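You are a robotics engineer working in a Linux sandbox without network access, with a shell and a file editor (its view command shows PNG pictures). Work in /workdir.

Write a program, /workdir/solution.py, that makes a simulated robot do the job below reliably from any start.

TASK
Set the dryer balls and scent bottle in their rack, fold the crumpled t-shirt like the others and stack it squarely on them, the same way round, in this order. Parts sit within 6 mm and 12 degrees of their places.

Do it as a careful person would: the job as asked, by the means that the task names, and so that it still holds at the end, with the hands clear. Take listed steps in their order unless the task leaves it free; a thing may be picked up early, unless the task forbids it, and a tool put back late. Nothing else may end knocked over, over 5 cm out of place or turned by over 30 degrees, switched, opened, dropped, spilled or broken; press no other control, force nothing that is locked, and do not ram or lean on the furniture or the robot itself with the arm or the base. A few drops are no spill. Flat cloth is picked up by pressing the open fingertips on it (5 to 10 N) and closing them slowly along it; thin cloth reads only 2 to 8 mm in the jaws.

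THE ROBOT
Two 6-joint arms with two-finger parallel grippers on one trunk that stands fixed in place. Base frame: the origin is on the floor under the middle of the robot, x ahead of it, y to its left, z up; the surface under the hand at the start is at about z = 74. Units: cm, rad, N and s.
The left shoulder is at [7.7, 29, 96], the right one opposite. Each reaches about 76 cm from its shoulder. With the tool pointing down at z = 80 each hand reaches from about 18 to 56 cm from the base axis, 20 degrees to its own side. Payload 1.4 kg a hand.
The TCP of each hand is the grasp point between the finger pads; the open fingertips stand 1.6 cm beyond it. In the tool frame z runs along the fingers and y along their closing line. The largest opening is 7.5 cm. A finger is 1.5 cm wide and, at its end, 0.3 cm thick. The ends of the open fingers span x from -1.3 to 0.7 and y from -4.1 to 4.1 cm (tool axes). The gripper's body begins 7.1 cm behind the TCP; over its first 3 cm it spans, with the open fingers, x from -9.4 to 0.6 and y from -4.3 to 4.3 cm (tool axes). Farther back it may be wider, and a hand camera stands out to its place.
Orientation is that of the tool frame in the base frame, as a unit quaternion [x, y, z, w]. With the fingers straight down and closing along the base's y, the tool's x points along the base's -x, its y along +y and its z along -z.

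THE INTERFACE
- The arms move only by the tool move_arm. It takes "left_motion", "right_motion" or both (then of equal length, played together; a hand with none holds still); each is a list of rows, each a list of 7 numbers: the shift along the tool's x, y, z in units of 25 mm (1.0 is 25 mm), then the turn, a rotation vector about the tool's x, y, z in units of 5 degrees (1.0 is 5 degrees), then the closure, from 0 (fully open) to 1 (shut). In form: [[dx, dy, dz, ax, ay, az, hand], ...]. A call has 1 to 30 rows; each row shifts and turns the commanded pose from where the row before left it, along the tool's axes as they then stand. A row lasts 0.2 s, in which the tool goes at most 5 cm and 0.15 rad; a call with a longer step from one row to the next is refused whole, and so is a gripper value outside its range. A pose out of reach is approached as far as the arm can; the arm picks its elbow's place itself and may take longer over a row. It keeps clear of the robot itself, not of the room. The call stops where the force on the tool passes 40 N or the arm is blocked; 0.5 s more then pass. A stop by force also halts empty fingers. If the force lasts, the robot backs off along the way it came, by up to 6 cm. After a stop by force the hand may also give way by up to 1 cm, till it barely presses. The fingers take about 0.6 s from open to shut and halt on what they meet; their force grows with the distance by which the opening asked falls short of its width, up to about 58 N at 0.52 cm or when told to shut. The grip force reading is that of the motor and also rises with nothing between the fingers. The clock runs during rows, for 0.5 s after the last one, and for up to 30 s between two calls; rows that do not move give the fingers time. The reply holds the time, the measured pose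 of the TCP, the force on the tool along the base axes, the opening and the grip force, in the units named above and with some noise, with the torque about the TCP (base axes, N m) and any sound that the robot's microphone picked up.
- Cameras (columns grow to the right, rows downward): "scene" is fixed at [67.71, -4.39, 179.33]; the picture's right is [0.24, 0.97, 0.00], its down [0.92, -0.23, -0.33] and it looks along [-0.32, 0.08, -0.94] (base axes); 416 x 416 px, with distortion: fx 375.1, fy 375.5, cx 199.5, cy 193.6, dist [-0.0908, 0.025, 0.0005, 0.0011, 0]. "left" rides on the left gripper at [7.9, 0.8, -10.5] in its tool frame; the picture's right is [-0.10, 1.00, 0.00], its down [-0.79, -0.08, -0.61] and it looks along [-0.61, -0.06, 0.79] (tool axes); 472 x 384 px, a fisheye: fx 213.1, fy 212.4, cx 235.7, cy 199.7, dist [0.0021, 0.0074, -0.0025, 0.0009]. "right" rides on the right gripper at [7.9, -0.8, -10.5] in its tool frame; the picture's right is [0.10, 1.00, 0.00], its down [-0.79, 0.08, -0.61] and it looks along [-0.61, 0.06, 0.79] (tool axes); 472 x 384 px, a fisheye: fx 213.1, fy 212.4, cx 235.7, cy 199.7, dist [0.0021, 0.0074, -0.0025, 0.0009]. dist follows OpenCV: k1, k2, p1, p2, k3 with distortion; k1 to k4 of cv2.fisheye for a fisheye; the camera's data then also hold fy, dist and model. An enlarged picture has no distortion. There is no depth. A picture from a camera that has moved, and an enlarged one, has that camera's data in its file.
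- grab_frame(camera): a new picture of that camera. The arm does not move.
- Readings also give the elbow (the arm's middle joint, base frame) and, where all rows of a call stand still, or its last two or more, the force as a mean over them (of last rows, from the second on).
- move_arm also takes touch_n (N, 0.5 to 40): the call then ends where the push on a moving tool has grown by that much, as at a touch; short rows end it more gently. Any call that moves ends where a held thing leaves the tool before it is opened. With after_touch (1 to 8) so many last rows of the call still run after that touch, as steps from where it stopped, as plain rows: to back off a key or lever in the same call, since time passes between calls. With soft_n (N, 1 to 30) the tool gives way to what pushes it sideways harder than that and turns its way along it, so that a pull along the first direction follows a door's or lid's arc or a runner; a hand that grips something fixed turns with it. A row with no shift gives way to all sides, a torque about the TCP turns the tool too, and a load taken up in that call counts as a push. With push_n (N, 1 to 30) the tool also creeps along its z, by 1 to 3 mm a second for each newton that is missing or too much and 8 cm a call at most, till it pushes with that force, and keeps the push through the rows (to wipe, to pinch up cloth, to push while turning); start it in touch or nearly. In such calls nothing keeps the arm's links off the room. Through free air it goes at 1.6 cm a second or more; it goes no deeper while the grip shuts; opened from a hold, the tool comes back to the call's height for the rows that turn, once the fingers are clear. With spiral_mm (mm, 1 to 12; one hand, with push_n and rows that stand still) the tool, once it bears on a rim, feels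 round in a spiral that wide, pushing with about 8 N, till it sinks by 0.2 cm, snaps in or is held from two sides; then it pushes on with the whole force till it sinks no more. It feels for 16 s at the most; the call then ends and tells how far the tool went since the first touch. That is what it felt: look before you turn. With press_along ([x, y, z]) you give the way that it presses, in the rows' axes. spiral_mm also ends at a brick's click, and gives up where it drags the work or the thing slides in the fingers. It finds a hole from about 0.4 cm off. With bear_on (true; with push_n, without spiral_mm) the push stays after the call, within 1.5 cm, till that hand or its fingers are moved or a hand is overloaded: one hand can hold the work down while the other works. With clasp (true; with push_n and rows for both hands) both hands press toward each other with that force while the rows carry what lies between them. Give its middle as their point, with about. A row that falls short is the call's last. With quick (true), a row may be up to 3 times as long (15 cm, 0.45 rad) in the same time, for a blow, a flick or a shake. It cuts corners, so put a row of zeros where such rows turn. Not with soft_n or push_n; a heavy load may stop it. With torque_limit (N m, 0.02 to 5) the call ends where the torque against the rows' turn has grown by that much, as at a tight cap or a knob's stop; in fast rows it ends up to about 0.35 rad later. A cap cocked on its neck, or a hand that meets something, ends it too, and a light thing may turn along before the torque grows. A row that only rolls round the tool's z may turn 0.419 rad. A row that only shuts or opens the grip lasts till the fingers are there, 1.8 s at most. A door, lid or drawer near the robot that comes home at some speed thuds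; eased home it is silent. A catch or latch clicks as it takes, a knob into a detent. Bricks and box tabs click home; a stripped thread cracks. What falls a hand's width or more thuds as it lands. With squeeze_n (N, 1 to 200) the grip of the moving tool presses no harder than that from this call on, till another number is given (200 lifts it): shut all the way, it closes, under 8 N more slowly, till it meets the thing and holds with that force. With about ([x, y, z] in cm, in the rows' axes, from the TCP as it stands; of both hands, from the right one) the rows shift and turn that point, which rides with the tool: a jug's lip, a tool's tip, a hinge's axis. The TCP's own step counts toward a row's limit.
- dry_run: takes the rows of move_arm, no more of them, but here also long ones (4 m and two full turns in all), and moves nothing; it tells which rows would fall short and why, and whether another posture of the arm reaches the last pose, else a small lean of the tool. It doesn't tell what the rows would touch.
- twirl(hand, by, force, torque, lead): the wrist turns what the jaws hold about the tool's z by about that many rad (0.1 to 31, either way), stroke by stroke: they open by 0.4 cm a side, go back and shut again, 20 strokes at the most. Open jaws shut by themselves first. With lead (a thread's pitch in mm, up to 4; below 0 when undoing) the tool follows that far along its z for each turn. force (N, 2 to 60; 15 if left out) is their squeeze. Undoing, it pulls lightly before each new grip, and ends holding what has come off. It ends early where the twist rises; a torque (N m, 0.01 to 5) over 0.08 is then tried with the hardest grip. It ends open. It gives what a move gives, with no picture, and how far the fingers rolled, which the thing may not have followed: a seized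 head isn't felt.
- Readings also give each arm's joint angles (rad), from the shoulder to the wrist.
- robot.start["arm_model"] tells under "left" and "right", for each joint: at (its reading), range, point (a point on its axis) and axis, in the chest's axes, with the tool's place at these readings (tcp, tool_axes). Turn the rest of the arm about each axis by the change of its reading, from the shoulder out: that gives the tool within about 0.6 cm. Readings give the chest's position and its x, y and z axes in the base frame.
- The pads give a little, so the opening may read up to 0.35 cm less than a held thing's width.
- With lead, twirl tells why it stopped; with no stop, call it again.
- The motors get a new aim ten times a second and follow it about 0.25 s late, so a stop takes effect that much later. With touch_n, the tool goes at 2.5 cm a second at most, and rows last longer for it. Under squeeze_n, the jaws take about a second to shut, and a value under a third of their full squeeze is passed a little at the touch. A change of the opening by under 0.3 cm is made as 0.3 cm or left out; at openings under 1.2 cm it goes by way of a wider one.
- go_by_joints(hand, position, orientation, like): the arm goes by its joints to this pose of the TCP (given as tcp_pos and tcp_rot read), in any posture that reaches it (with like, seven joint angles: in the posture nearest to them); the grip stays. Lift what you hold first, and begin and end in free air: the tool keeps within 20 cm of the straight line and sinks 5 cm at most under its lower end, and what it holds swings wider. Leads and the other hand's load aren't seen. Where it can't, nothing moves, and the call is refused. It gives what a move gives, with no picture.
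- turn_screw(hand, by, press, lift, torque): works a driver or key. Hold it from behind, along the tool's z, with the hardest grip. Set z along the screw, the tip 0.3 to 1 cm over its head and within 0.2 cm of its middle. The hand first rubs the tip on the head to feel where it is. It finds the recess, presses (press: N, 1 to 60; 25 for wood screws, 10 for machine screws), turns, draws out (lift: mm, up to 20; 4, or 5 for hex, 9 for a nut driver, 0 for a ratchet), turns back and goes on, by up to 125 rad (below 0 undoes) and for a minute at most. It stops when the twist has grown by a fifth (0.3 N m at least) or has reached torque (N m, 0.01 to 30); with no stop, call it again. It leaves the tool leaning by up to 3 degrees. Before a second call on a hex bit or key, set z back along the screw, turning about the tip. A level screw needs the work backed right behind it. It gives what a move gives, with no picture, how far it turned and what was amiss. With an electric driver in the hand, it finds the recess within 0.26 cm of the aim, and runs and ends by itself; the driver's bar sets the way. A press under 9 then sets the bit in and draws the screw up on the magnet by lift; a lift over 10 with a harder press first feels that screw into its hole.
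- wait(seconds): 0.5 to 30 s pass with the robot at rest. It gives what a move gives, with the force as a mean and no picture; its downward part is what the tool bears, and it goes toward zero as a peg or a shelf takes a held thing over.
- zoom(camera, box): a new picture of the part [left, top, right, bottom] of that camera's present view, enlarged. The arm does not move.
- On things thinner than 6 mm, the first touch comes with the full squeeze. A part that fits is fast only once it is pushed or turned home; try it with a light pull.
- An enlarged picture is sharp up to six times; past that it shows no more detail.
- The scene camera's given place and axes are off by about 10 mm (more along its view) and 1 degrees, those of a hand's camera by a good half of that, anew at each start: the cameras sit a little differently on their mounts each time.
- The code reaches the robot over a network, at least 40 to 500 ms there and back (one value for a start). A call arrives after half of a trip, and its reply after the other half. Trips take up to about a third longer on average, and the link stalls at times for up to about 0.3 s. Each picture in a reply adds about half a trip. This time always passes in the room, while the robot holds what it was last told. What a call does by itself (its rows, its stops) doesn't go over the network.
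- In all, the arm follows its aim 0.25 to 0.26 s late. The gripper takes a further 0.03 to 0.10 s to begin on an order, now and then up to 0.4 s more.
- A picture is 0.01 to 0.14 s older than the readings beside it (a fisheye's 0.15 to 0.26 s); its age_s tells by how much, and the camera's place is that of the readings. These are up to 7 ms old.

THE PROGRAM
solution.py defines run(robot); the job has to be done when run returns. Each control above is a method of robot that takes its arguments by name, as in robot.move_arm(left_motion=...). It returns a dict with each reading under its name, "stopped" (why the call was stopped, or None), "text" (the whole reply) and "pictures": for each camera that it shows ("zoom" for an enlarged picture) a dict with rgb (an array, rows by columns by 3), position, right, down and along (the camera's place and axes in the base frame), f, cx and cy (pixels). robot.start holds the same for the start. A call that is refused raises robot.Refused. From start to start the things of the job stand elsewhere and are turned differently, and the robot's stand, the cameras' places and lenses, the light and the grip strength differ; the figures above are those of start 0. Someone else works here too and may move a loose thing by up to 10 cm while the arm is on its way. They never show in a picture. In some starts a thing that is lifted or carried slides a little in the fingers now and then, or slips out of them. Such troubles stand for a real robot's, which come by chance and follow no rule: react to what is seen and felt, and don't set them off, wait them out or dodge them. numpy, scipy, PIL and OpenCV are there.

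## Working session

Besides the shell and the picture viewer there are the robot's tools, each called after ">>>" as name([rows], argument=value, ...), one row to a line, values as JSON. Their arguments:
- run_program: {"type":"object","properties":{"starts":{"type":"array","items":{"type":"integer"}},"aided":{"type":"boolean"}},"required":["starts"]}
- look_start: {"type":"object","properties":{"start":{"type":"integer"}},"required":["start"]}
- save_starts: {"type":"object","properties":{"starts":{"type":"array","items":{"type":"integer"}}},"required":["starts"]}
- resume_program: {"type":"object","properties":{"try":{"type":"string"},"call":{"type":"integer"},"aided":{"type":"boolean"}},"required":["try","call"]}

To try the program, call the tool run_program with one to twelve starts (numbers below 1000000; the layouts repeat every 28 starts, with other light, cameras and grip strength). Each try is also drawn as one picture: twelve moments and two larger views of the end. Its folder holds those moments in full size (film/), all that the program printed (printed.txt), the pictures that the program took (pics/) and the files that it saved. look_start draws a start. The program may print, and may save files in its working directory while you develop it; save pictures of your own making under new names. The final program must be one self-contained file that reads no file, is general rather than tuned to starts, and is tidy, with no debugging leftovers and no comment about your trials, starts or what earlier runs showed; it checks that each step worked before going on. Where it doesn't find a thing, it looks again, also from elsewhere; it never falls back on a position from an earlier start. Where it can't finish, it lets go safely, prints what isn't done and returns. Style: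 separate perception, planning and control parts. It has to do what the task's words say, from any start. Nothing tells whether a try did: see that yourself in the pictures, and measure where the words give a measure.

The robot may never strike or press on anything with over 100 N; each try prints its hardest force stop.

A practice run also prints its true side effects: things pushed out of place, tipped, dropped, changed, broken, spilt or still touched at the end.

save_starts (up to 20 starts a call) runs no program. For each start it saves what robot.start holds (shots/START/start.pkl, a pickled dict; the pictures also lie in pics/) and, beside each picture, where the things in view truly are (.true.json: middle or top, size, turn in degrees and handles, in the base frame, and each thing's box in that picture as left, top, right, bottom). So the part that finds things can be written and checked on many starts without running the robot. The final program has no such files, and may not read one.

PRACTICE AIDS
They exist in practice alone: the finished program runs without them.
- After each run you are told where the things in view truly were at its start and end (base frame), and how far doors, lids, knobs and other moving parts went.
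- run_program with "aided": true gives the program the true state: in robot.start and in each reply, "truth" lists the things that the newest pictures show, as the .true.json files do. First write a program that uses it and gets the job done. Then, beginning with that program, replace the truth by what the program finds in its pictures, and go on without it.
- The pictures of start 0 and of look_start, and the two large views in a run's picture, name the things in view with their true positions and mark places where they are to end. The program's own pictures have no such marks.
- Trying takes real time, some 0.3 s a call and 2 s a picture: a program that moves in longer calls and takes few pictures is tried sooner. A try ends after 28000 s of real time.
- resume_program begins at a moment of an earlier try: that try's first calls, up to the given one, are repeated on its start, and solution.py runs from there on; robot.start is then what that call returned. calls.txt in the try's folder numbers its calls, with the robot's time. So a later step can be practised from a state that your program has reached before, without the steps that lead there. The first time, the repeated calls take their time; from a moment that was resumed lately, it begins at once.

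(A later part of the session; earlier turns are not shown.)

```bash
cd /workdir; sed -n 300,540p src/h_fold.py
```

```text
            self.hands.pinch(shirt, pinches, 3.0)
            self.hands.carry({hand: waypoints for hand in pinches})
            self.hands.release(unit(angle_of(waypoints[-1].point - waypoints[-2].point)), 3.0)
        return bool(pinches)

    def plan_lay(self, options, goals, lay, width=None):
        """The pinches and the goal of the first lay that the arms can make."""
        if all(options.values()):
            start, apart = bar_frame({hand: options[hand][0].spot for hand in SIDE})
            for goal in goals * int(abs(wrap(start.heading)) < 115):
                stations = hoist_stations(start, goal, lay) + lay_stations(goal, lay)
                widths = [apart] * len(HOIST) + [max(apart, width or apart)] * len(lay)
                waypoints = {hand: [bar_waypoints([station], wide, start.heading)[hand][0] for station, wide in zip(stations, widths)]
                             for hand in SIDE}
                pinches = self.hands.plan(options, waypoints)[1]
                if pinches:
                    return pinches, goal
        return None, None

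    def shake_out(self, shirt, hold):
        """Lifts the shirt by a hold, draws the hands apart and lays it down away from the robot. Gives whether the arms can do so."""
        if not 12.0 < length(hold.spots[0] - hold.spots[1]) < 42.0:
            return False
        hands, widest = self.hands, SHAKE_WIDTH if hold.lay == LAY_AWAY else 2 * BODY_HALF + 1.0
        options = {hand: self.edge_options(hand, shirt, spot, 0.9, 50) for hand, spot in zip(SIDE, hold.spots)}
        pinches, goal = self.plan_lay(options, self.site.for_lay[hold.lay][:3], hold.lay, widest)
        if pinches is None:
            return False
        log('  hold', hold.name, 'long' if hold.lay != LAY_AWAY else 'short')  #D
        hands.pinch(shirt, pinches, 3.0)
        start, width = bar_frame({hand: pinch.spot for hand, pinch in pinches.items()})
        hoist = hoist_stations(start, goal, hold.lay)
        hands.carry(bar_waypoints(hoist, width, start.heading), 4.0)
        while width < widest:
            before, step = self.span(), min(7.0, widest - width)
            hands.carry(bar_waypoints(hoist[-1:], width + step, start.heading))
            if self.span() - before < step - 2.2:
                width = self.span() - 1.0
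                log('   taut at', width)  #D
                break
            width += step
        hands.carry(bar_waypoints(lay_stations(goal, hold.lay), width, start.heading), 4.0)
        hands.release(opening=3.0)
        return True

    def span(self):
        return length(self.arms.pose("left").pos - self.arms.pose("right").pos)

    def lay_by_shoulders(self, shirt, collar):
        """Lays the shirt down by its shoulders, which leaves it face down. Gives whether the arms can do so."""
        for reach in SHOULDER_REACHES:
            log('  shoulder lay', reach)  #D
            spots = shoulder_spots(shirt, collar, reach)
            options = {hand: self.edge_options(hand, shirt, spot, 0.5, 30) for hand, spot in zip(SIDE, spots)}
            if length(spots[0] - spots[1]) > 20.0 and self.lay_toward(shirt, options, shoulder_lay(reach)):
                return True
        return False

    def lay_toward(self, shirt, options, lay):
        """Lifts the shirt and lays it down toward the robot, so that it trails flat behind the hands."""
        hands = self.hands
        pinches, goal = self.plan_lay(options, self.site.for_folding, lay)
        if pinches is None:
            return False
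        hands.pinch(shirt, pinches)
        start, width = bar_frame({hand: pinch.spot for hand, pinch in pinches.items()})
        hands.carry(bar_waypoints(hoist_stations(start, goal, lay), width + 0.5, start.heading), 4.0)
        hands.carry(bar_waypoints(lay_stations(goal, lay), width + 0.5, start.heading))
        hands.release(-3.0 * unit(goal.heading), 3.0)
        return True

    # Folding

    def look(self):
        shirt = self.place.look_at_shirt()
        self.frame = follow_neck(shirt, self.frame)
        log('strip', self.frame.origin, *np.array([shirt.sides(self.frame, a) for a in (5, 11, 17, 23, 29, 35, 41)]).T, ts())  #D
        ahead = self.frame.local(shirt.rim)[:, 0]
        if abs(ahead.min()) > 3.5 or abs(ahead.max() - SHIRT_LENGTH - 1.5) > 4.0:
            raise Spoiled("it does not lie stretched out")
        return shirt

    def fold_flap(self, shirt, grip, flat, width, stations, lift, drop):
        """Turns the cloth at the place grip over, so that the shirt gets this width at the stations along its axis.

        The hand goes toward the mirror image of flat, which is where that place would lie on a smooth shirt.
        It stops short, and goes on by what the scene camera shows of the crease. Gives whether a hand can do so."""
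        frame, hands, side = self.frame, self.hands, np.sign(grip[1])
        other = np.mean([abs(shirt.sides(frame, ahead)[int(side < 0)]) for ahead in stations])
        crease = side * (width / 2 + np.clip(width / 2 + 0.7 - other, -0.7, 0.7) * (other < width / 2 + 3.0))
        held = np.array([flat[0], 2 * crease - flat[1] + 1.2 * side])
        waypoints = flap_waypoints(frame.world(grip), frame.world(held), lift, drop)
        height = waypoints[-1].point[2]
        options = {hand: self.options(hand, frame.world(grip), frame.heading + 90 * side, 30) for hand in SIDE}
        pinches = hands.plan_alone(options, waypoints + [Waypoint(at(frame.world(held - (0.0, 3.0 * side)), height), 0.0, None)])
        if pinches is None:
            return False
        hands.pinch(shirt, pinches)
        for _ in range(4):
            hands.carry({hand: waypoints for hand in pinches}, 2.0, settle=True)
            view = self.eyes.zoom(frame.world((np.mean(stations), crease)), 16.0)
            points = find_crease(view, frame, stations, side)
            log('   crease %.1f' % crease, 'held', held, points[:, 0].astype(int), points[:, 1])  #D
            pull = crease_pull(points, held, crease) if len(points) else np.array([0.0, 2 * crease - flat[1] - held[1]])
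            if abs(pull[0]) < 1.2 and pull[1] * side > -0.6:
                break
            held = np.clip(held + pull, (flat[0] - 3.5, -7.0), (flat[0] + 2.5, 7.0))
            waypoints = [Waypoint(at(frame.world(held), height), 0.0, None)]
        hands.release(-1.0 * side * frame.axes[1])
        return True

    def fold_hem_corner(self, side):
        shirt = self.look()
        for ahead in shirt.end(self.frame, side * 12.0) - np.array([6.0, 7.5, 9.5, 11.5]):
            grip = (ahead, shirt.sides(self.frame, ahead)[int(side > 0)] - side)
            if self.fold_flap(shirt, grip, grip, HEM_WIDTH, ahead + np.arange(-3.0, 3.1, 1.5), 4.5, 1.2):
                return
        raise Trouble("the hands cannot reach the hem")

    def fold_sleeve(self, side):
        shirt = self.look()
        rim = self.frame.local(shirt.rim)
        grip = rim[side * rim[:, 1] > (side * rim[:, 1]).max() - 1.0].mean(axis=0) - (0.0, 0.6 * side)
        if not self.fold_flap(shirt, grip, stretched_sleeve(grip), SHOULDER_WIDTH, np.arange(6.0, 21.0, 2.0), 7.0, 1.5):
            raise Trouble("the hands cannot reach the sleeve")

    def tidy_strip(self):
        """Folds in what still sticks out at the sides. Gives the strip."""
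        for last_look in (False, False, False, True):
            shirt = self.look()
            self.frame = body_frame(shirt, self.frame)
            rim = self.frame.local(shirt.rim)
            log('   width %.1f %.1f' % (rim[:, 1].min(), rim[:, 1].max()))  #D
            if np.ptp(rim[:, 1]) < WIDEST_STRIP + self.leeway:
                return shirt
            side = np.sign(rim[np.abs(rim[:, 1]).argmax(), 1])
            tip = rim[side * rim[:, 1] > (side * rim[:, 1]).max() - 0.5]
            tip = tip[len(tip) // 2] - (0.0, 0.6 * side)
            stations = np.clip(tip[0], 8.0, SHIRT_LENGTH - 4.0) + np.arange(-3.0, 3.1, 1.5)
            if last_look or not self.fold_flap(shirt, tip, tip, SHOULDER_WIDTH, stations, 4.5, 1.5):
                raise Spoiled("it is too wide")

    def fold_sides(self):
        mark('sides', self)  #D
        for step, side in itertools.product((self.fold_hem_corner, self.fold_sleeve), (1, -1)):
            self.attempt("Folding a side in", step, side)

    def fold_in_half(self):
        """Lifts the neck, which draws the hem nearer, and lays it just beyond the hem."""
        mark('half', self)  #D
        hands, shirt, frame = self.hands, self.tidy_strip(), self.frame
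        strip = np.mean([shirt.end(frame, across) for across in (-6.0, 0.0, 6.0)])
        for wider in (0.0, 0.6, 1.2):
            grips = neck_grips(shirt, frame, wider)
            options = {hand: self.options(hand, frame.world(grips[hand]), frame.heading + 180 - 10 * side, 20) for hand, side in SIDE.items()}
            waypoints = neck_waypoints(frame, grips, NECK_LIFT + half_fold_stations(strip - 12.0))
            _, pinches, paths = hands.plan(options, waypoints)
            log('   half', frame.origin, '%.1f strip %.1f' % (frame.heading, strip), np.array(list(grips.values())).ravel())  #D
            if pinches:
                hands.rehearse(shirt, paths, {hand: at(waypoints[hand][-1].point, TABLE_Z) for hand in SIDE})
                break
        hands.pinch(shirt, pinches, 3.9)
        hands.carry(neck_waypoints(frame, grips, NECK_LIFT))
        middle = frame.world((22.0, 0.0))
        lying = find_shirt(self.eyes.zoom(middle, 24.0), middle, 26.0, self.place.pile)
        if lying is None:
            raise Trouble("the hem is not seen")
        hem = np.mean([lying.end(frame, across) for across in (-6.0, 0.0, 6.0)])
        aside = np.mean([lying.sides(frame, hem - back) for back in (3.0, 5.0, 7.0)])
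        log('   hem %.1f aside %.1f' % (hem, aside), ts())  #D
        frame = Frame(frame.world((0.0, np.clip(aside, -2.0, 2.0))), frame.heading)
        beyond = np.clip(2 * FOLDED_LENGTH - strip - 3.2, -0.2, 2.3)
        hands.carry(neck_waypoints(frame, grips, half_fold_stations(hem + beyond)), settle=True)
        hands.release(2.0 * unit(frame.heading), 2.3)
        self.frame = Frame(frame.world((hem - 9.0, 0.0)), frame.heading)

    # Stacking

    def stack(self):
        mark('stack', self)  #D
        place, hands = self.place, self.hands
        shirt = place.look_at_shirt()
        package, size = find_package(shirt, self.frame.heading)
        faults = [fault for fault, excess in package_faults(shirt, package, size).items() if excess > self.leeway]
        log('package', package.origin, '%.1f' % package.heading, 'size', size, 'fill %.2f' % (shirt.area / size.prod()), ts())  #D
        if faults:
            raise Spoiled(", ".join(faults))
        if not place.look_at_pile(17.0):
            place.find_pile()
        bare = place.overlook_pile()
        rim = package.local(shirt.rim)
        grip = rim[(rim @ (1.0, 1.0)).argmin()] + (1.5, 1.5)
        log('   grip', grip)  #D
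        waypoints = {"right": square_drag(package, grip, place.pile)}
        options = self.options("right", package.world(grip), package.heading + angle_of(grip), 10)
        hands.pinch(shirt, hands.plan({"right": options}, waypoints)[1], 4.5)
        deeper = np.clip(BITE_DEPTH * (self.arms.opening("right") - USUAL_BITE), -1.0, 1.5)  # a thick bite lies deep in the corner
        hands.offsets["right"].append((at(place.pile.origin, TABLE_Z), at(deeper * place.pile.axes[1], 0.0)))
        hands.carry(waypoints, settle=True)
        self.arms.shift({"right": -1.0 * UP})
        hands.release(opening=3.7)
        mark('stacked', self)  #D
        return bare, size, package.local(shirt.print_centre)

    def square_up(self, bare, size, duck):
        """Draws the shirt on the pile into its place if it lies beside it; failing that, takes it off again. Gives what is left undone.

        bare is a view of the pile without it; size and the place of the print are those that it had on the table."""
        pile = self.place.pile
        for last_look in (False, False, True):
            shift, fault = stack_fault(bare, self.place.overlook_pile(), pile, size, duck)
            log('over', shift, '%.1f' % fault, te())  #D
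            last_look = last_look or not 0.6 < length(shift) < 6.0
            if fault < self.leeway + 0.3 * last_look:
                return []
            if last_look:
                break
            way = -shift / length(shift)
            grip = shift + way / np.abs(way / (size / 2 - 1.8)).max()
            with contextlib.suppress(Spoiled):
                self.attempt("Squaring the shirt", self.draw_on_pile, grip, [at(pile.world(grip - shift), PILE_Z + 2.5)])
        corner = np.clip(shift, -4.0, 4.0) + (size / 2 - 2.2) * (-1, 1)
        aside, middle = pile.world(corner + (0.0, 14.0)), self.site.middle + (0.0, 10.0)
        try:
            self.attempt("Taking the shirt off the pile", self.draw_on_pile, corner,
                         [at(aside, PILE_Z + 7.0), at(middle, PILE_Z), at(middle, CLOTH_Z + 2.0)])
        except Spoiled:
            return ["the shirt does not lie square on the pile"]
        raise Spoiled("it did not lie square on the pile")

    def draw_on_pile(self, grip, points):
        """Pinches the shirt on the pile at a place of the pile's frame, and draws it through the points."""
        pile, hands = self.place.pile, self.hands
        spot = at(pile.world(grip * (1.0 - 0.1 * self.mishaps)), PILE_Z + 1.0)
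        options = pinch_options("right", spot, pile.heading + angle_of(grip), 50, np.zeros((0, 4)), 0.0)
        waypoints = {"right": [Waypoint(point, 0.0, None) for point in [spot + 1.5 * UP] + points]}
        hands.pinch(None, hands.plan({"right": options}, waypoints)[1], 4.0)
        hands.carry(waypoints, settle=True)
        hands.release(opening=3.5)
```

```bash
cd /workdir; cat src/b_see_cloth.py
```

```text
def mirrored(half):
    """A symmetric line, from its half on the side of +y, which begins in the middle."""
    half = np.array(half, float)
    return np.vstack([half[:0:-1] * (1, -1), half])


def spaced(corners, step):
    """Points at even steps along the line through the corners, and the normals to their right."""
    run = np.append(0.0, np.cumsum(length(np.diff(corners, axis=0))))
    places = np.linspace(0.0, run[-1], int(run[-1] / step) + 1)
    points = np.column_stack([np.interp(places, run, values) for values in corners.T])
    ahead = np.gradient(points, axis=0)
    return points, ahead[:, ::-1] * (1, -1) / length(ahead)[:, None]


# The flat shirt's frame has its origin between the tips of the collar and heads toward the hem.
SHIRT_LENGTH, BODY_HALF = 42.5, 15.3
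SHOULDER_LINE = mirrored([(1.3, 0.0), (0.9, 3.2), (0.0, 5.2), (1.1, 6.3), (2.3, 8.9), (4.6, 14.0)])
NOTCH, NOTCH_SCALES = mirrored([(1.3, 0.0), (0.9, 3.2), (0.0, 5.2), (1.1, 6.3)]), ((1.0, 1.0), (1.45, 0.95), (1.2, 0.88))
NECK_LINE = mirrored([(1.3, 0.0), (0.9, 3.2), (0.0, 5.2), (1.1, 6.3), (1.9, 8.0)])
SHIRT_OUTLINE = mirrored([(0.0, 0.0), (0.0, 5.2), (4.6, 14.0), (13.0, 23.0), (19.0, 20.0), (19.0, 16.0), (42.5, 15.3), (42.5, 0.0)])
SHIRT_COVER = np.vstack([spaced(SHIRT_OUTLINE, 4.0)[0], list(itertools.product((12, 22, 32), (-8, 0, 8)))])

# A folded shirt's frame has its origin in the middle and heads toward the collar.
FOLDED_OUTLINE = mirrored([(10.2, 0.0), (10.5, 3.0), (11.3, 5.0), (10.1, 6.1), (9.0, 9.0), (0.0, 9.2), (-10.0, 8.6),
                           (-10.7, 5.0), (-11.0, 0.0)])
DUCK = np.array([-4.1, 0.0])
DUCK_OUTLINE = np.array([(-5.1, 0.0) + 3.35 * unit(a) for a in range(50, 311, 20)] +
                        [(-0.9, -0.2) + 2.1 * unit(a) for a in range(-45, 101, 29)])
CLOTH_Z = TABLE_Z + 0.4


def cleaned(likeness):
    return ndimage.binary_opening(cv2.GaussianBlur(np.float32(likeness), (0, 0), 0.8) > 0.5, np.ones((3, 3)))


def cloth_mask(plan):
    return cleaned(np.maximum(plan.teal(), plan.yellow()))


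def depth_map(plan, mask):
    """How deep each cell lies within the mask, or outside it; an unseen cell takes after the nearest seen one."""
    mask = mask[tuple(ndimage.distance_transform_edt(~plan.seen, return_distances=False, return_indices=True))]
    depth = np.where(mask, ndimage.distance_transform_edt(mask) - 0.5, 0.5 - ndimage.distance_transform_edt(~mask))
    return cv2.GaussianBlur(np.float32(depth * plan.step), (0, 0), 0.8)


class Silhouette:
    """A piece of cloth as seen from above."""

    def __init__(self, plan, mask):
        self.plan, self.mask, self.depths = plan, mask, depth_map(plan, mask)
        self.centre, self.area = plan.xy[mask].mean(axis=0), mask.sum() * plan.step ** 2
        contour = max(cv2.findContours(np.uint8(mask), cv2.RETR_EXTERNAL, cv2.CHAIN_APPROX_NONE)[0], key=len)
        self.rim = plan.place(contour[::2, 0, ::-1])
        self.rim += self.depth(self.rim)[:, None] * self.outward(self.rim)
        self.whole = (plan.read(ndimage.binary_erosion(plan.seen, iterations=3), self.rim) < 0.5).sum() < 6
        printed = plan.yellow() * mask
        self.face_up = printed.sum() * plan.step ** 2 > 4.0
        self.print_centre = np.tensordot(printed, plan.xy) / max(printed.sum(), 1.0)

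    def depth(self, xy):
        return self.plan.read(self.depths, xy)

    def outward(self, xy, reach=1.2):
        ring = np.array([unit(a) for a in range(0, 360, 30)])
        way = -self.depth(np.asarray(xy)[..., None, :] + reach * ring) @ ring
        return way / np.maximum(length(way), 1e-6)[..., None]

    def nearest(self, xy):
        return self.rim[length(self.rim - xy).argmin()]

    def corners(self):
        """The places where the rim juts out."""
        jut = 0.5 - self.plan.ring_mean(self.mask, 0.0, 3.0)[0]
        return np.array(self.plan.peaks(jut * (self.mask & (self.depths < self.plan.step)), 0.09, 4.0))

    def extremes(self, directions):
        """The places where the rim reaches farthest in these directions."""
        return np.array([self.rim[(self.rim @ unit(direction)).argmax()] for direction in directions])

    def sides(self, frame, ahead):
        """Where the rim lies to the right and to the left of a frame's axis, so far along it."""
        local = frame.local(self.rim)
        miss = np.abs(local[:, 0] - ahead)
        across = local[miss < max(0.7, miss.min() + 0.1), 1]
        return np.array([across.min(), across.max()])

    def end(self, frame, across):
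        """How far the cloth reaches along a frame's axis, so far to the left of it."""
        return self.sides(Frame(frame.origin, frame.heading + 90), across)[0] * -1


def find_shirt(view, centre, half, pile):
    """The silhouette of the largest piece of cloth beside the pile, or None."""
    plan = Plan(view, centre, half, CLOTH_Z, 0.25)
    rays = at(plan.xy, CLOTH_Z) - view.position
    from_pile = np.min([pile.distance(view.position + rays * (z - view.position[2]) / rays[..., 2:], PILE_SIZE)
                        for z in (TABLE_Z, PILE_Z)], axis=0)
    for gap in (-99.0, 0.5, 1.5, 3.0):
        labels, count = ndimage.label(cloth_mask(plan) & plan.seen & (from_pile > gap))
        areas = np.bincount(labels[from_pile > 3.0], minlength=count + 1)[1:] * plan.step ** 2
        if count == 0 or areas.max() < 80.0:
            return None
        mask = ndimage.binary_fill_holes(labels == 1 + areas.argmax())
        if (mask & (from_pile < max(gap, -3.0) + 0.5)).sum() * plan.step ** 2 < 6.0:
            break
    return Silhouette(plan, mask)


def snap_frame(shirt, frame, points):
    """The frame near a guess that brings a model's points onto the rim, and by how much they miss it."""
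    def misses(change):
        return shirt.depth(Frame(frame.origin + change[:2], frame.heading + change[2]).world(points))

    fit = least_squares(misses, np.zeros(3), loss="soft_l1", f_scale=0.3, x_scale=(1, 1, 4), diff_step=None)
    return Frame(frame.origin + fit.x[:2], frame.heading + fit.x[2]), np.abs(fit.fun)


def collar_doubt(shirt, frame):
    """How little the cloth at a notch of the rim looks like a collar: a dark rib with a seam, between two sloping shoulders."""
    across, ahead = np.arange(-4.5, 4.6, 0.3), np.arange(-1.5, 3.5, 0.05)
    edge = ahead[(shirt.depth(frame.world(np.dstack(np.meshgrid(ahead, across)))) > 0).argmax(axis=1)]
    points = np.dstack(np.broadcast_arrays(edge[:, None] + np.arange(0.0, 7.0, 0.1), across[:, None]))
    light = ndimage.uniform_filter1d(shirt.plan.read(shirt.plan.light, frame.world(points)), 5, axis=0)
    seam = (ndimage.grey_closing(light, size=(1, 11)) - light)[:, 10:23].max(axis=1)
    rib = np.median(light[:, 25:], axis=1) - light[:, 5:18].mean(axis=1)
    shoulders = shirt.depth(frame.world([(1.2, -8.5), (1.2, 8.5), (5.0, -8.5), (5.0, 8.5)])) * (1, 1, -1, -1)
    lacks = (0.07, 0.03 if shirt.face_up else 0.06) - np.percentile([seam, rib], 35, axis=1)
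    return np.clip(lacks, 0.0, 0.1) @ (1.3, 0.8) + 0.06 * np.clip(shoulders, 0.0, 2.0).sum()


def find_collar(shirt):
    """The shirt's frame as its collar tells it, and the doubt about it."""
    line, nape = spaced(NOTCH, 0.4)[0], NOTCH[len(NOTCH) // 2]
    chest = np.moveaxis(np.mgrid[6:13:3, -6:7:3], 0, -1).reshape(-1, 2)
    guesses, fits = [], []
    for heading in range(0, 360, 5):
        turned = Frame((0, 0), heading)
        costs = np.minimum(np.abs(shirt.depth(shirt.rim[:, None] + turned.world(line - nape))), 1.5).mean(axis=1)
        costs += (shirt.depth(shirt.rim[:, None] + turned.world(chest - nape)) < 0).mean(axis=1)
        guesses += [(costs[k], Frame(shirt.rim[k] - turned.world(nape), heading)) for k in np.argsort(costs)[:12]]
    for _, guess in sorted(guesses, key=first):
        if len(fits) < 8 and all(length(guess.origin - frame.origin) > 4.0 for frame, _ in fits):
            frame, misses = min((snap_frame(shirt, guess, line * scale) for scale in NOTCH_SCALES), key=lambda fit: fit[1].mean())
            fits.append((frame, misses.mean() + collar_doubt(shirt, frame)))
    return min(fits, key=last)


def find_body(shirt):
    """The frame of a shirt that lies roughly open, told by its whole outline, and the mean misfit. Its ends may be tucked in."""
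    fits = []
    for heading, tucked in itertools.product(range(0, 360, 15), (0.0, 4.0)):
        end = SHIRT_LENGTH - tucked
        line = np.vstack([spaced(SHOULDER_LINE, 1.0)[0], spaced(mirrored([(end, 0.0), (end, BODY_HALF), (21.0, BODY_HALF)]), 1.5)[0]])
        frame, misses = snap_frame(shirt, Frame(shirt.centre - end / 2 * unit(heading), heading), line)
        sleeves = shirt.depth(frame.world([(12.0, -BODY_HALF - 2.0), (12.0, BODY_HALF + 2.0)]))
        fits.append((frame, np.minimum(misses, 3.0).mean() + 0.02 * tucked - 0.1 * np.clip(sleeves, -2.0, 0.0).sum()))
    return min(fits, key=last)


def find_neck(shirt):
    """The shirt's frame as the collar tells it and as the body does, each None where it is doubtful."""
    (collar, doubt), (body, misfit) = find_collar(shirt), find_body(shirt)
    log('shirt', shirt.centre, 'area %.0f collar' % shirt.area, collar.origin, '%.0f %.2f body' % (collar.heading, doubt), body.origin, '%.0f %.2f' % (body.heading, misfit), shirt.face_up, ts())  #D
    agree = misfit < 1.35 and length(collar.origin - body.origin) < 3.0 and abs(wrap(collar.heading - body.heading)) < 15.0
    return collar if doubt < (0.35 if agree else 0.2) and shirt.area > 600.0 else None, body if misfit < 1.35 else None


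def body_frame(shirt, collar):
    """The shirt's frame, its axis set through the middle of the body."""
    stations = np.arange(25.0, 38.0, 3.0)
    middles = [shirt.sides(collar, ahead).mean() for ahead in stations]
    slope, start = np.polyfit(np.append(stations, [0.0] * 3), np.append(middles, [0.0] * 3), 1)
    return Frame(collar.world((0.0, start)), collar.heading + math.degrees(math.atan(slope)))


def lies_flat(shirt, frame, leeway):
    """Whether the body and the sleeves lie spread out. What is folded in later may be curled a little."""
    hem = np.array([shirt.end(frame, across) for across in (-9.0, -4.5, 0.0, 4.5, 9.0)])
    sides = np.abs([shirt.sides(frame, ahead) for ahead in (25.0, 30.0, 35.0, hem.min() - 4.0)]) - BODY_HALF
    across = frame.local(shirt.rim)[:, 1]
    faults = (np.ptp(hem) / 3.0, np.abs(hem - SHIRT_LENGTH - 1.0).max() / 2.7, sides.max() / 2.6, -sides.min() / 3.3,
              (22.0 - min(across.max(), -across.min())) / 5.5)
    log('   flat? hem', hem, 'sides', sides.ravel(), 'area %.0f' % shirt.area, np.array(faults))  #D
    return max(faults) < leeway


def follow_neck(shirt, frame):
    """The frame of a shirt whose neck may have shifted a little, while its hem has stayed."""
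    neck, misses = snap_frame(shirt, frame, spaced(NECK_LINE, 0.6)[0])
    if misses.mean() > 0.45 or length(neck.origin - frame.origin) > 4.0:
        return frame
    return Frame(neck.origin, angle_of(frame.world((SHIRT_LENGTH - 3.0, 0.0)) - neck.origin))


def find_crease(view, frame, stations, side):
    """The points (in the frame) where the cloth ends on one side, at those stations along the axis that are in view."""
    plan = Plan(view, frame.world((np.mean(stations), 11.0 * side)), np.ptp(stations) / 2 + 9.0, CLOTH_Z, 0.2)
    depths, clear, points = depth_map(plan, cloth_mask(plan)), ndimage.binary_erosion(plan.seen, iterations=3), []
    for ahead in stations:
        line = np.array([(ahead, side * across) for across in np.arange(16.0, 5.0, -0.05)])
        edge = (plan.read(depths, frame.world(line)) > 0).argmax()
        if edge > 0 and plan.read(clear, frame.world(line[edge])) > 0.5:
            points.append(line[edge])
    return np.reshape(points, (-1, 2))


def find_package(shirt, heading):
    """The frame and the size of the least rectangle round a folded shirt that heads roughly this way."""
    frames = [Frame(shirt.centre, heading + turn) for turn in np.arange(-20.0, 20.1, 0.5)]
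    frame = min(frames, key=lambda frame: np.ptp(np.percentile(frame.local(shirt.rim), (3, 97), axis=0), axis=0).prod())
    ends = np.percentile(frame.local(shirt.rim), (1, 99), axis=0)
    return Frame(frame.world(ends.mean(axis=0)), frame.heading), np.ptp(ends, axis=0)


def jut(shirt, frame, size):
    """By how much a part of a folded shirt sticks out beyond the bulk of its side, at the most."""
    juts = []
    for quarter in range(4):
        turned = Frame(frame.origin, frame.heading + 90 * quarter)
        side = [shirt.end(turned, across) for across in np.linspace(-0.4, 0.4, 17) * size[1 - quarter % 2]]
        juts.append(turned.local(shirt.rim)[:, 0].max() - np.percentile(side, 60))
    return max(juts)


def package_faults(shirt, frame, size):
    """By how much (about cm) a folded shirt is beyond each of the limits of a neat one."""
    duck = frame.local(shirt.print_centre) if shirt.face_up else np.full(2, 9.0)
    log('   jut %.1f' % jut(shirt, frame, size), 'duck', duck)  #D
    return {"size": np.abs(size - PILE_SIZE).max() - 2.1, "not square": 20.0 * (0.855 - shirt.area / size.prod()),
            "something sticks out": jut(shirt, frame, size) - 1.5, "collar not in the middle": abs(duck[1]) - 2.6,
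            "print": abs(duck[0] - DUCK[0]) - 3.0}


def outline_from_above(view, frame, z):
    """How far the cloth at the height z reaches back and right, and ahead and left, in a frame; and where its print lies."""
    plan = Plan(view, frame.origin, 24.0, z, 0.25)
    labels, count = ndimage.label(ndimage.binary_closing(cloth_mask(plan), iterations=2) & plan.seen)
    if count == 0:
        raise Trouble("the pile is not seen")
    cloth = Silhouette(plan, ndimage.binary_fill_holes(labels == 1 + np.bincount(labels.ravel())[1:].argmax()))
    return np.percentile(frame.local(cloth.rim), (2, 98), axis=0), frame.local(cloth.print_centre) if cloth.face_up else None


def register(view, points, normals, pivot, spread, bulk=0.0):
    """Fits a rim of teal cloth to the picture, by a shift and a turn (rad) about the pivot of the given spread.

    Cloth that stands up by bulk may hide the rim on its far side. Gives where the pivot truly is, the turn
    as a matrix, and the share of the visible rim that fits."""
    level = points[:, 2].mean()
    plan = Plan(view, points[:, :2].mean(axis=0), np.ptp(points[:, :2], axis=0) / 2 + 9.0, level, 0.2)
    depths, clear = depth_map(plan, cleaned(plan.teal())), ndimage.binary_erosion(plan.seen, iterations=2)
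    rays = points - view.position
    slopes = (rays[:, :2] * normals).sum(axis=1) / -rays[:, 2]
    doubt = 0.2 + 0.35 * np.abs(slopes) + bulk * np.maximum(slopes, 0.0) + 0.012 * length(points - pivot)

    def traces(change):
        rays = pivot + change[:3] + (points - pivot) @ turn_about(change[3:]).T - view.position
        return (view.position + rays * (level - view.position[2]) / np.minimum(rays[:, 2:], -0.5))[:, :2]

    def misses(change, seen):
        return np.append(plan.read(depths, traces(change * spread)) * seen / doubt, 1.5 * change)

    def cost(change):
        places = traces(change * spread)
        miss = np.minimum(np.abs(plan.read(depths, places)) / (doubt + 0.4), 2.0)
        return np.where(plan.read(clear, places) > 0.5, miss, 0.8).mean() + 0.02 * change @ change

    change = min((np.array([x, y, 0, 0, 0, 0]) for x, y in itertools.product(np.linspace(-2.4, 2.4, 13), repeat=2)), key=cost)
    for softness in (2.0, 1.0, 1.0):
        seen = plan.read(clear, traces(change * spread)) > 0.5
        fit = least_squares(misses, change, args=(seen,), loss="cauchy", f_scale=softness, diff_step=None)
        change = fit.x
    share = (np.abs(fit.fun[:-6]) < 1.5)[seen].sum() / max(seen.sum(), 15)
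    return pivot + (change * spread)[:3], turn_about((change * spread)[3:]), share


def find_duck(view, centre, half, z):
    """The frame of the folded shirt whose top lies at the height z, told by its print and its outline, and the match."""
    plan = Plan(view, centre, np.add(half, 14.0), z, 0.4)
    teal, yellow = (np.where(plan.seen, values, 0.5) for values in (plan.teal(), plan.yellow()))
    rim, outward = spaced(FOLDED_OUTLINE, 2.0)
    terms = ((teal, rim - 2.0 * outward, 1.0), (teal, rim + 3.5 * outward, -1.0), (yellow, [(-6.5, 0), (-4, 0), (-0.8, 0)], 0.5))
    ducks = plan.peaks(plan.ring_mean(yellow, 0.0, 2.0)[0] * plan.ring_mean(teal, 5.0, 6.0)[0] * plan.seen, 0.35, 8.0)[:4]
    frames = [Frame(duck - Frame((0, 0), heading).world(DUCK + (back, 0)), heading)
              for duck in ducks for heading in range(0, 360, 4) for back in (-1.0, 0.5)]
    fits = [(frame, sum(weight * plan.read(values, frame.world(spots)).mean() for values, spots, weight in terms) / 1.5)
            for frame in frames]
    return max(fits, key=last, default=(None, 0.0))


def fit_pile(view, pile, spot, spread):
    """Where the view shows a spot on the pile's top, the turn that levels the view, and the match."""
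    rim, outward = spaced(FOLDED_OUTLINE, 1.0)
    rim, outward = pile.world(rim), outward @ pile.axes
    faces_camera = ((view.position[:2] - rim) * outward).sum(axis=1) > 0
    duck = pile.world(DUCK_OUTLINE)
    points = np.vstack([at(rim, np.where(faces_camera, TABLE_Z + 0.6, PILE_Z - 0.6)), at(duck, PILE_Z)])
    inward = pile.world(DUCK) - duck
    return register(view, points, np.vstack([outward, 0.1 * inward]), at(pile.world(spot), PILE_Z), spread)


def stack_fault(bare, stacked, pile, size, duck):
    """How far the shirt lies beside the pile's middle, and by how much it is beyond the limits of a square stack.

    bare and stacked are views from one place, before and after; the shirt has this size and its print at the place duck."""
    frame = find_duck(bare, pile.origin, 6.0, PILE_Z)[0] or pile
    middle, turn, _ = fit_pile(bare, Frame(frame.origin, pile.heading), (0.0, 0.0), (1.5, 1.5, 0.7, 0.05, 0.05, 0.07))
    frame = Frame(middle, pile.heading + angle_of(turn[:, 0]))
    edges, _ = outline_from_above(bare, frame, middle[2] - 0.5)
    overhangs = (outline_from_above(stacked, frame, middle[2] + 1.3)[0] - edges) * [[-1.0], [1.0]]
    seen = outline_from_above(stacked, frame, middle[2] + 3.5)[1]
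    log('   overhangs', overhangs.ravel(), 'edges', edges.ravel(), 'duck', None if seen is None else seen - duck)  #D
    recesses = overhangs.max(axis=0) + PILE_SIZE - size
    faults = overhangs.max() - 2.1, recesses.max() - 2.9, 9.0 if seen is None else np.abs(seen - duck).max() - 3.5
    return 0.65 * (overhangs[1] - overhangs[0]), max(faults)
```

```bash
cd /workdir; cat src/d_plan.py
```

```text
# ----------------------------------------------------------------------------------------------
# Planning
# ----------------------------------------------------------------------------------------------

SAFE_Z = 87.5
PARKING = {"left": ((20.0, 57.0, 96.0), 60.0), "right": ((25.0, -50.0, 96.0), -46.0)}
EXTRA_LEANS = sorted(range(-56, 104, 2), key=abs)
MOST_TILT = 50
TILTS = sorted(range(-40, MOST_TILT, 4), key=abs)
BALL_HOLD, SHALLOW_BALL_HOLD = np.array([-0.3, 0.0, 0.3]), np.array([-0.3, 0.0, 0.8])
BOTTLE_HOLD, BOTTLE_WAIST, BOTTLE_SLANTS = np.array([-0.3, 0.0, 0.0]), 4.0, (14, 8)
FALLEN_HOLD, FALLEN_WAIST = np.array([-0.3, 0.0, 0.8]), 2.6
FINGER_POINTS = np.array([(-1.1, 1.4), (0.5, 1.4), (0.4, -0.5), (-2.6, -0.5), (0.4, -2.5), (-2.0, -2.5), (-4.5, -2.5),
                          (0.4, -5.0), (-3.2, -5.0), (-7.0, -5.0)])

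Grip = namedtuple("Grip", "score pose tilt")


def shifted(pose, shift):
    return Pose(pose.pos + shift, pose.rot)


def raised(pose, height):
    return shifted(pose, (0.0, 0.0, height))


def solve(hand, point, hold, margin=0.06):
    """The pose that brings the tool's point hold to a place, with as little lean as the arm needs, or None."""
    heading = bearing(hand, point)
    for extra in EXTRA_LEANS:
        rot = attitude(heading, extra * unit(heading))
        pose = Pose(point - rot @ hold, rot)
        if reachable(hand, pose, margin):
            return pose
    return None


def easings(leans, turns, dodges):
    """Ways to make a pose easier, the mildest first: strain, more lean outward, less roll, and a step ahead."""
    return sorted((abs(lean) + 1.5 * turn + 12.0 * abs(dodge), lean, turn, dodge)
                  for lean, turn, dodge in itertools.product(leans, turns, dodges))


def eased(hand, point, yaw, lean, hold, ways):
    """The strains and the poses that bring the tool's point hold to a place, eased in these ways."""
    heading = bearing(hand, point)
    out, rolled = unit(heading), math.copysign(1.0, wrap(yaw - heading))
    for strain, extra, turn, dodge in ways:
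        rot = attitude(yaw - rolled * turn, lean + extra * out)
        yield strain, Pose(point + (dodge, 0.0, 0.0) - rot @ hold, rot)


FINE_EASINGS = easings(EXTRA_LEANS, range(0, 25, 3), (0.0, 1.0, 2.5, 4.5))


def blend(hand, start, end, shares, polar=False, margin=0.03):
    """Poses between two poses, turning the way that the wrist can; with polar, on an arc round the arm's axis."""
    (yaw, lean), (end_yaw, end_lean) = yaw_and_lean(start.rot), yaw_and_lean(end.rot)
    heading, end_heading = bearing(hand, start.pos), bearing(hand, end.pos)
    turn = wrap(end_heading - heading) + wrap(end_yaw - end_heading) - wrap(yaw - heading)
    poses = []
    for share in shares:
        point = start.pos + share * (end.pos - start.pos)
        if polar:
            out = (1 - share) * stretch(hand, start.pos) + share * stretch(hand, end.pos)
            point[:2] = arm_base(hand) + out * unit(heading + share * wrap(end_heading - heading))
        ways = eased(hand, point, yaw + share * turn, lean + share * (end_lean - lean), np.zeros(3), FINE_EASINGS)
        poses.append(next((pose for _, pose in ways if reachable(hand, pose, margin)), None))
        if poses[-1] is None:
            raise Trouble(f"the {hand} arm cannot reach {np.round(point)}")
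    return poses


def rows_between(poses):
    """The shifts and turns of move_arm that lead through the poses."""
    return np.array([np.append((b.pos - a.pos) @ a.rot / 2.5, Rotation.from_matrix(a.rot.T @ b.rot).as_rotvec(degrees=True) / 5)
                     for a, b in zip(poses, poses[1:])])


def weave(starts, paths, step, margin=0.03):
    """For each hand its pose at every row; the hands pass the poses of their paths together."""
    tracks = {hand: [starts[hand]] for hand in paths}
    for ends in zip(*paths.values()):
        count = 1
        while True:
            shares = np.arange(1, count + 1) / count
            legs = {hand: blend(hand, tracks[hand][-1], end, shares, margin=margin) for hand, end in zip(paths, ends)}
            rows = np.vstack([rows_between(tracks[hand][-1:] + leg) for hand, leg in legs.items()])
            excess = max(length(rows[:, :3]).max() * 2.5 / step, length(rows[:, 3:]).max() * 5 / 8.2)
            if excess <= 1:
                break
            count = max(count + 1, int(count * min(excess, 2.0 if count > 1 else 60.0)))
            if count > 90 and margin > -0.02:
                return weave(starts, paths, step, margin - 0.03)
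            if count > 90:
                raise Trouble("no smooth way for the arm")
        for hand, leg in legs.items():
            tracks[hand] += leg * bool(excess > 0.001)
    return tracks


def route(hand, start, end, height=SAFE_Z, aside=0.0):
    """A path that rises clear of the things on the table, swings round the arm's axis, so far to its own side, and comes down.

    Close to the robot's stand, the hand first draws away from it."""
    away = np.array([np.clip(23.0 - start.pos[0], 0.0, 4.0) * (start.pos[2] < SAFE_Z - 3.0), 0.0, 0.0])
    above_start, above_end = (raised(pose, max(0.0, height - pose.pos[2])) for pose in (shifted(start, away), end))
    ends = [shifted(pose, (0.0, SIDE[hand] * np.clip(44.0 - SIDE[hand] * pose.pos[1], 0.0, aside), 0.0))
            for pose in (above_start, above_end)]
    swing = blend(hand, *ends, (0.0, 0.25, 0.5, 0.75, 1.0)[int(not aside):], polar=True)
    return [shifted(start, away + 0.2 * (above_start.pos - start.pos - away)), above_start] + swing + [above_end] * bool(aside) + [end]


def least_gap(starts, legs):
    """The least space between the arms while they go from these poses through the legs of paths."""
    poses, gaps = dict(starts), []
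    for paths in legs:
        tracks = weave(poses, paths, 4.5)
        for row in zip(*tracks.values()):
            poses.update(zip(tracks, row))
            gaps.append(arm_gap(poses["left"], poses["right"]))
    return min(gaps)


def passage(starts, goals, height=SAFE_Z):
    """The legs of paths that take the hands to their goals clear of each other: together or in turn, straight or round the outside."""
    enough = min(4.0, *(arm_gap(poses["left"], poses["right"]) - 0.3 for poses in (starts, {**starts, **goals})))
    orders = [[tuple(goals)]] + [[(hand,) for hand in order] for order in itertools.permutations(goals) if len(goals) > 1]
    options = []
    for aside, order in itertools.product((0.0, 7.0), orders):
        try:
            legs = [{hand: route(hand, starts[hand], goals[hand], height, aside) for hand in hands} for hands in order]
            options.append((least_gap(starts, legs), legs))
        except Trouble:
            if not options:
                raise
        if options[-1][0] > enough:
            break
    if len(options) > 1: log('   passage', [round(float(g), 1) for g, _ in options], 'enough %.1f' % enough)  #D
    return max(options, key=first)[1]


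def park_pose(hand):
    place, yaw = PARKING[hand]
    return Pose(np.array(place), attitude(yaw))


def lookout(hand, point, distance=15.0):
    """A pose from which the hand's camera has a free view round a point."""
    for extra in range(0, 30, 3):
        pose = solve(hand, np.array(point), (3.0, 0.0, distance + extra), 0.1)
        if pose is not None and pose.pos[2] > SAFE_Z - 1:
            return pose
    out = unit(bearing(hand, point))
    return Pose(at(arm_base(hand) + 50 * out, 98.0), attitude(bearing(hand, point), 36 * out))


def overlook(hand, point):
    """A pose that holds the hand's camera high and as straight above a point as the arm allows."""
    out, yaw = unit(bearing(hand, point)), bearing(hand, point) - 100.0 * SIDE[hand]
    for back, lean in itertools.product(range(0, 30, 2), range(0, 41, 8)):
        rot = attitude(yaw, lean * out - 9.0 * unit(yaw))
        pose = Pose(point + at(-back * out, 32.0) - rot @ HAND_CAMERA, rot)
        if reachable(hand, pose, 0.1):
            return pose
    return lookout(hand, point, 25.0)


def posts(places, top, radius):
    """Upright obstacles with round tops, as rows of x, y, the height of the top's centre and the radius."""
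    places = np.reshape(places, (-1, 2))
    return np.column_stack([places, np.full(len(places), top - radius), np.full(len(places), radius)])


def clearance(pose, opening, obstacles):
    """The least gap between the hand and the obstacles or, but for the fingers, the table."""
    fingers = np.vstack([np.insert(FINGER_POINTS, 1, side * (opening / 2 + 0.25), axis=1) for side in (-1, 1)])
    body, body_radii = (values[1:] for values in hand_balls(pose))
    points = np.vstack([pose.pos + fingers @ pose.rot.T, body])
    radii = np.append(np.full(len(fingers), 0.3), body_radii + 0.5)
    gaps = np.hypot(length(points[:, None, :2] - obstacles[:, :2]), np.maximum(points[:, 2:] - obstacles[:, 2], 0))
    return min((gaps - radii[:, None] - obstacles[:, 3]).min(initial=9.0), (body[:, 2] - body_radii).min() - TABLE_Z)


def grip_poses(hand, point, hold, yaws, tilts, rise=7.0):
    """For each yaw, the pose with the first of these tilts about the closing line that the arm reaches with ease."""
    out = at(unit(bearing(hand, point)), 0.0)
    for yaw in yaws:
        for tilt in tilts:
            rot = attitude(yaw, tilt * unit(yaw))
            pose = Pose(point - rot @ hold, rot)
            if all(reachable(hand, shifted(pose, s)) for s in (out - (0, 0, 1), -out, (0, 0, rise))):
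                yield pose, yaw, tilt
                break


def alike(pose, others):
    """How many of the other poses are much like this one."""
    return sum(length(pose.pos - other.pos) < 3.0 and np.trace(pose.rot.T @ other.rot) > 2.7 for other in others)


def best_grip(hand, point, hold, opening, obstacles, tilts=TILTS, failed=()):
    """The grip at a point that keeps best clear of the obstacles and of failed poses, with little tilt and roll, or None."""
    heading, grips = bearing(hand, point), []
    for pose, yaw, tilt in grip_poses(hand, point, hold, heading + np.arange(-100, 101, 10), tilts):
        cramped = 0.2 * max(0.0, 4.5 - body_gap(pose)) + 1.2 * max(0.0, finger_overlap(pose, opening) + 1.8)
        ease = -0.02 * abs(tilt) - 0.003 * abs(yaw - heading) - 0.6 * alike(pose, failed) - cramped
        grips.append(Grip(min(clearance(pose, opening, obstacles), 1.6) + ease, pose, tilt))
    return max(grips, key=first, default=None)


def bottle_grips(hand, source, target, obstacles, failed, slants=(0,)):
    """The score and the grips that take the upright bottle from one foot point to another, or None.

    It arrives with one of the slants, rather the first, and the wrist should be able to set it upright there."""
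    pairs = []
    for tilt in TILTS:
        take = best_grip(hand, source + BOTTLE_WAIST * UP, BOTTLE_HOLD, 6.0, obstacles, [tilt], failed)
        for slant in slants * bool(take):
            put = tilt + slant <= MOST_TILT and best_grip(hand, target + BOTTLE_WAIST * UP, BOTTLE_HOLD, 4.0, obstacles, [tilt + slant], failed)
            if put:
                yaw = yaw_and_lean(put.pose.rot)[0]
                stiff = sum(not reachable(hand, Pose(put.pose.pos - UP, attitude(yaw, (tilt + more) * unit(yaw))), 0.03)
                            for more in range(0, slant, 4))
                pairs.append((min(take.score, put.score + 0.02 * slant) - 0.5 * stiff - 0.08 * (slants[0] - slant), take, put))
    return max(pairs, key=first, default=None)


def righting_grips(hand, body, axis, spot, obstacles, failed):
    """The score and the grips that take a fallen bottle by its body and stand it on a spot, or else lay it there crosswise, or None."""
    pairs, crosswise = [], bearing(hand, spot) + np.array([90.0, -90.0])
    for turn, tilt, upright in ((0, -40, 50), (180, 44, -46), *itertools.product((0, 180), (0, 24, -24, 40), [None])):
        if upright:
            put = best_grip(hand, at(spot, TABLE_Z + FALLEN_WAIST), FALLEN_HOLD, 4.0, obstacles, [upright])
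        else:
            poses = grip_poses(hand, at(spot, TABLE_Z + 2.0), FALLEN_HOLD, crosswise, [tilt])
            put = next((Grip(min(clearance(pose, 5.0, obstacles), 1.0) - 2.0, pose, tilt) for pose, _, _ in poses), None)
        for pose, _, _ in grip_poses(hand, body, FALLEN_HOLD, [angle_of(axis) + turn], [tilt] * bool(put)):
            score = min(clearance(pose, 5.0, obstacles), 1.0) + put.score - 0.6 * alike(pose, failed)
            pairs.append((score, Grip(score, pose, tilt), put))
    return max(pairs, key=first, default=None)


def way_out(hand, pose, table, obstacles):
    """The way along the table that draws a gripped ball farthest clear of the obstacles."""
    def room(way):
        gaps = [(length(pose.pos[:2] + share * way[:2] - obstacles[:, :2]) - obstacles[:, 3]).min() for share in (0.4, 1.0)]
        return sum(gaps) + 2.0 * min(clearance(shifted(pose, share * way), 5.0, obstacles) for share in (0.4, 1.0))

    ways = [at(8.0 * unit(angle), 0.4) for angle in range(0, 360, 15)]
    return max((way for way in ways if reachable(hand, shifted(pose, way)) and on_table(table, pose.pos + way, 6.0)),
               key=room, default=np.zeros(3))


def relay_spots(table, obstacles):
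    """Free places on the table that both hands reach, the best first."""
    spots = np.moveaxis(np.mgrid[max(table.near + 7, 30):56:2, -20:21:2], 0, -1).reshape(-1, 2)
    room = (length(spots[:, None] - obstacles[:, :2]) - obstacles[:, 3]).min(axis=1)
    cost = np.maximum(np.maximum(stretch("left", spots), stretch("right", spots)), 44) - 4 * np.minimum(room, 8)
    return spots[np.argsort(cost)][:40]
```

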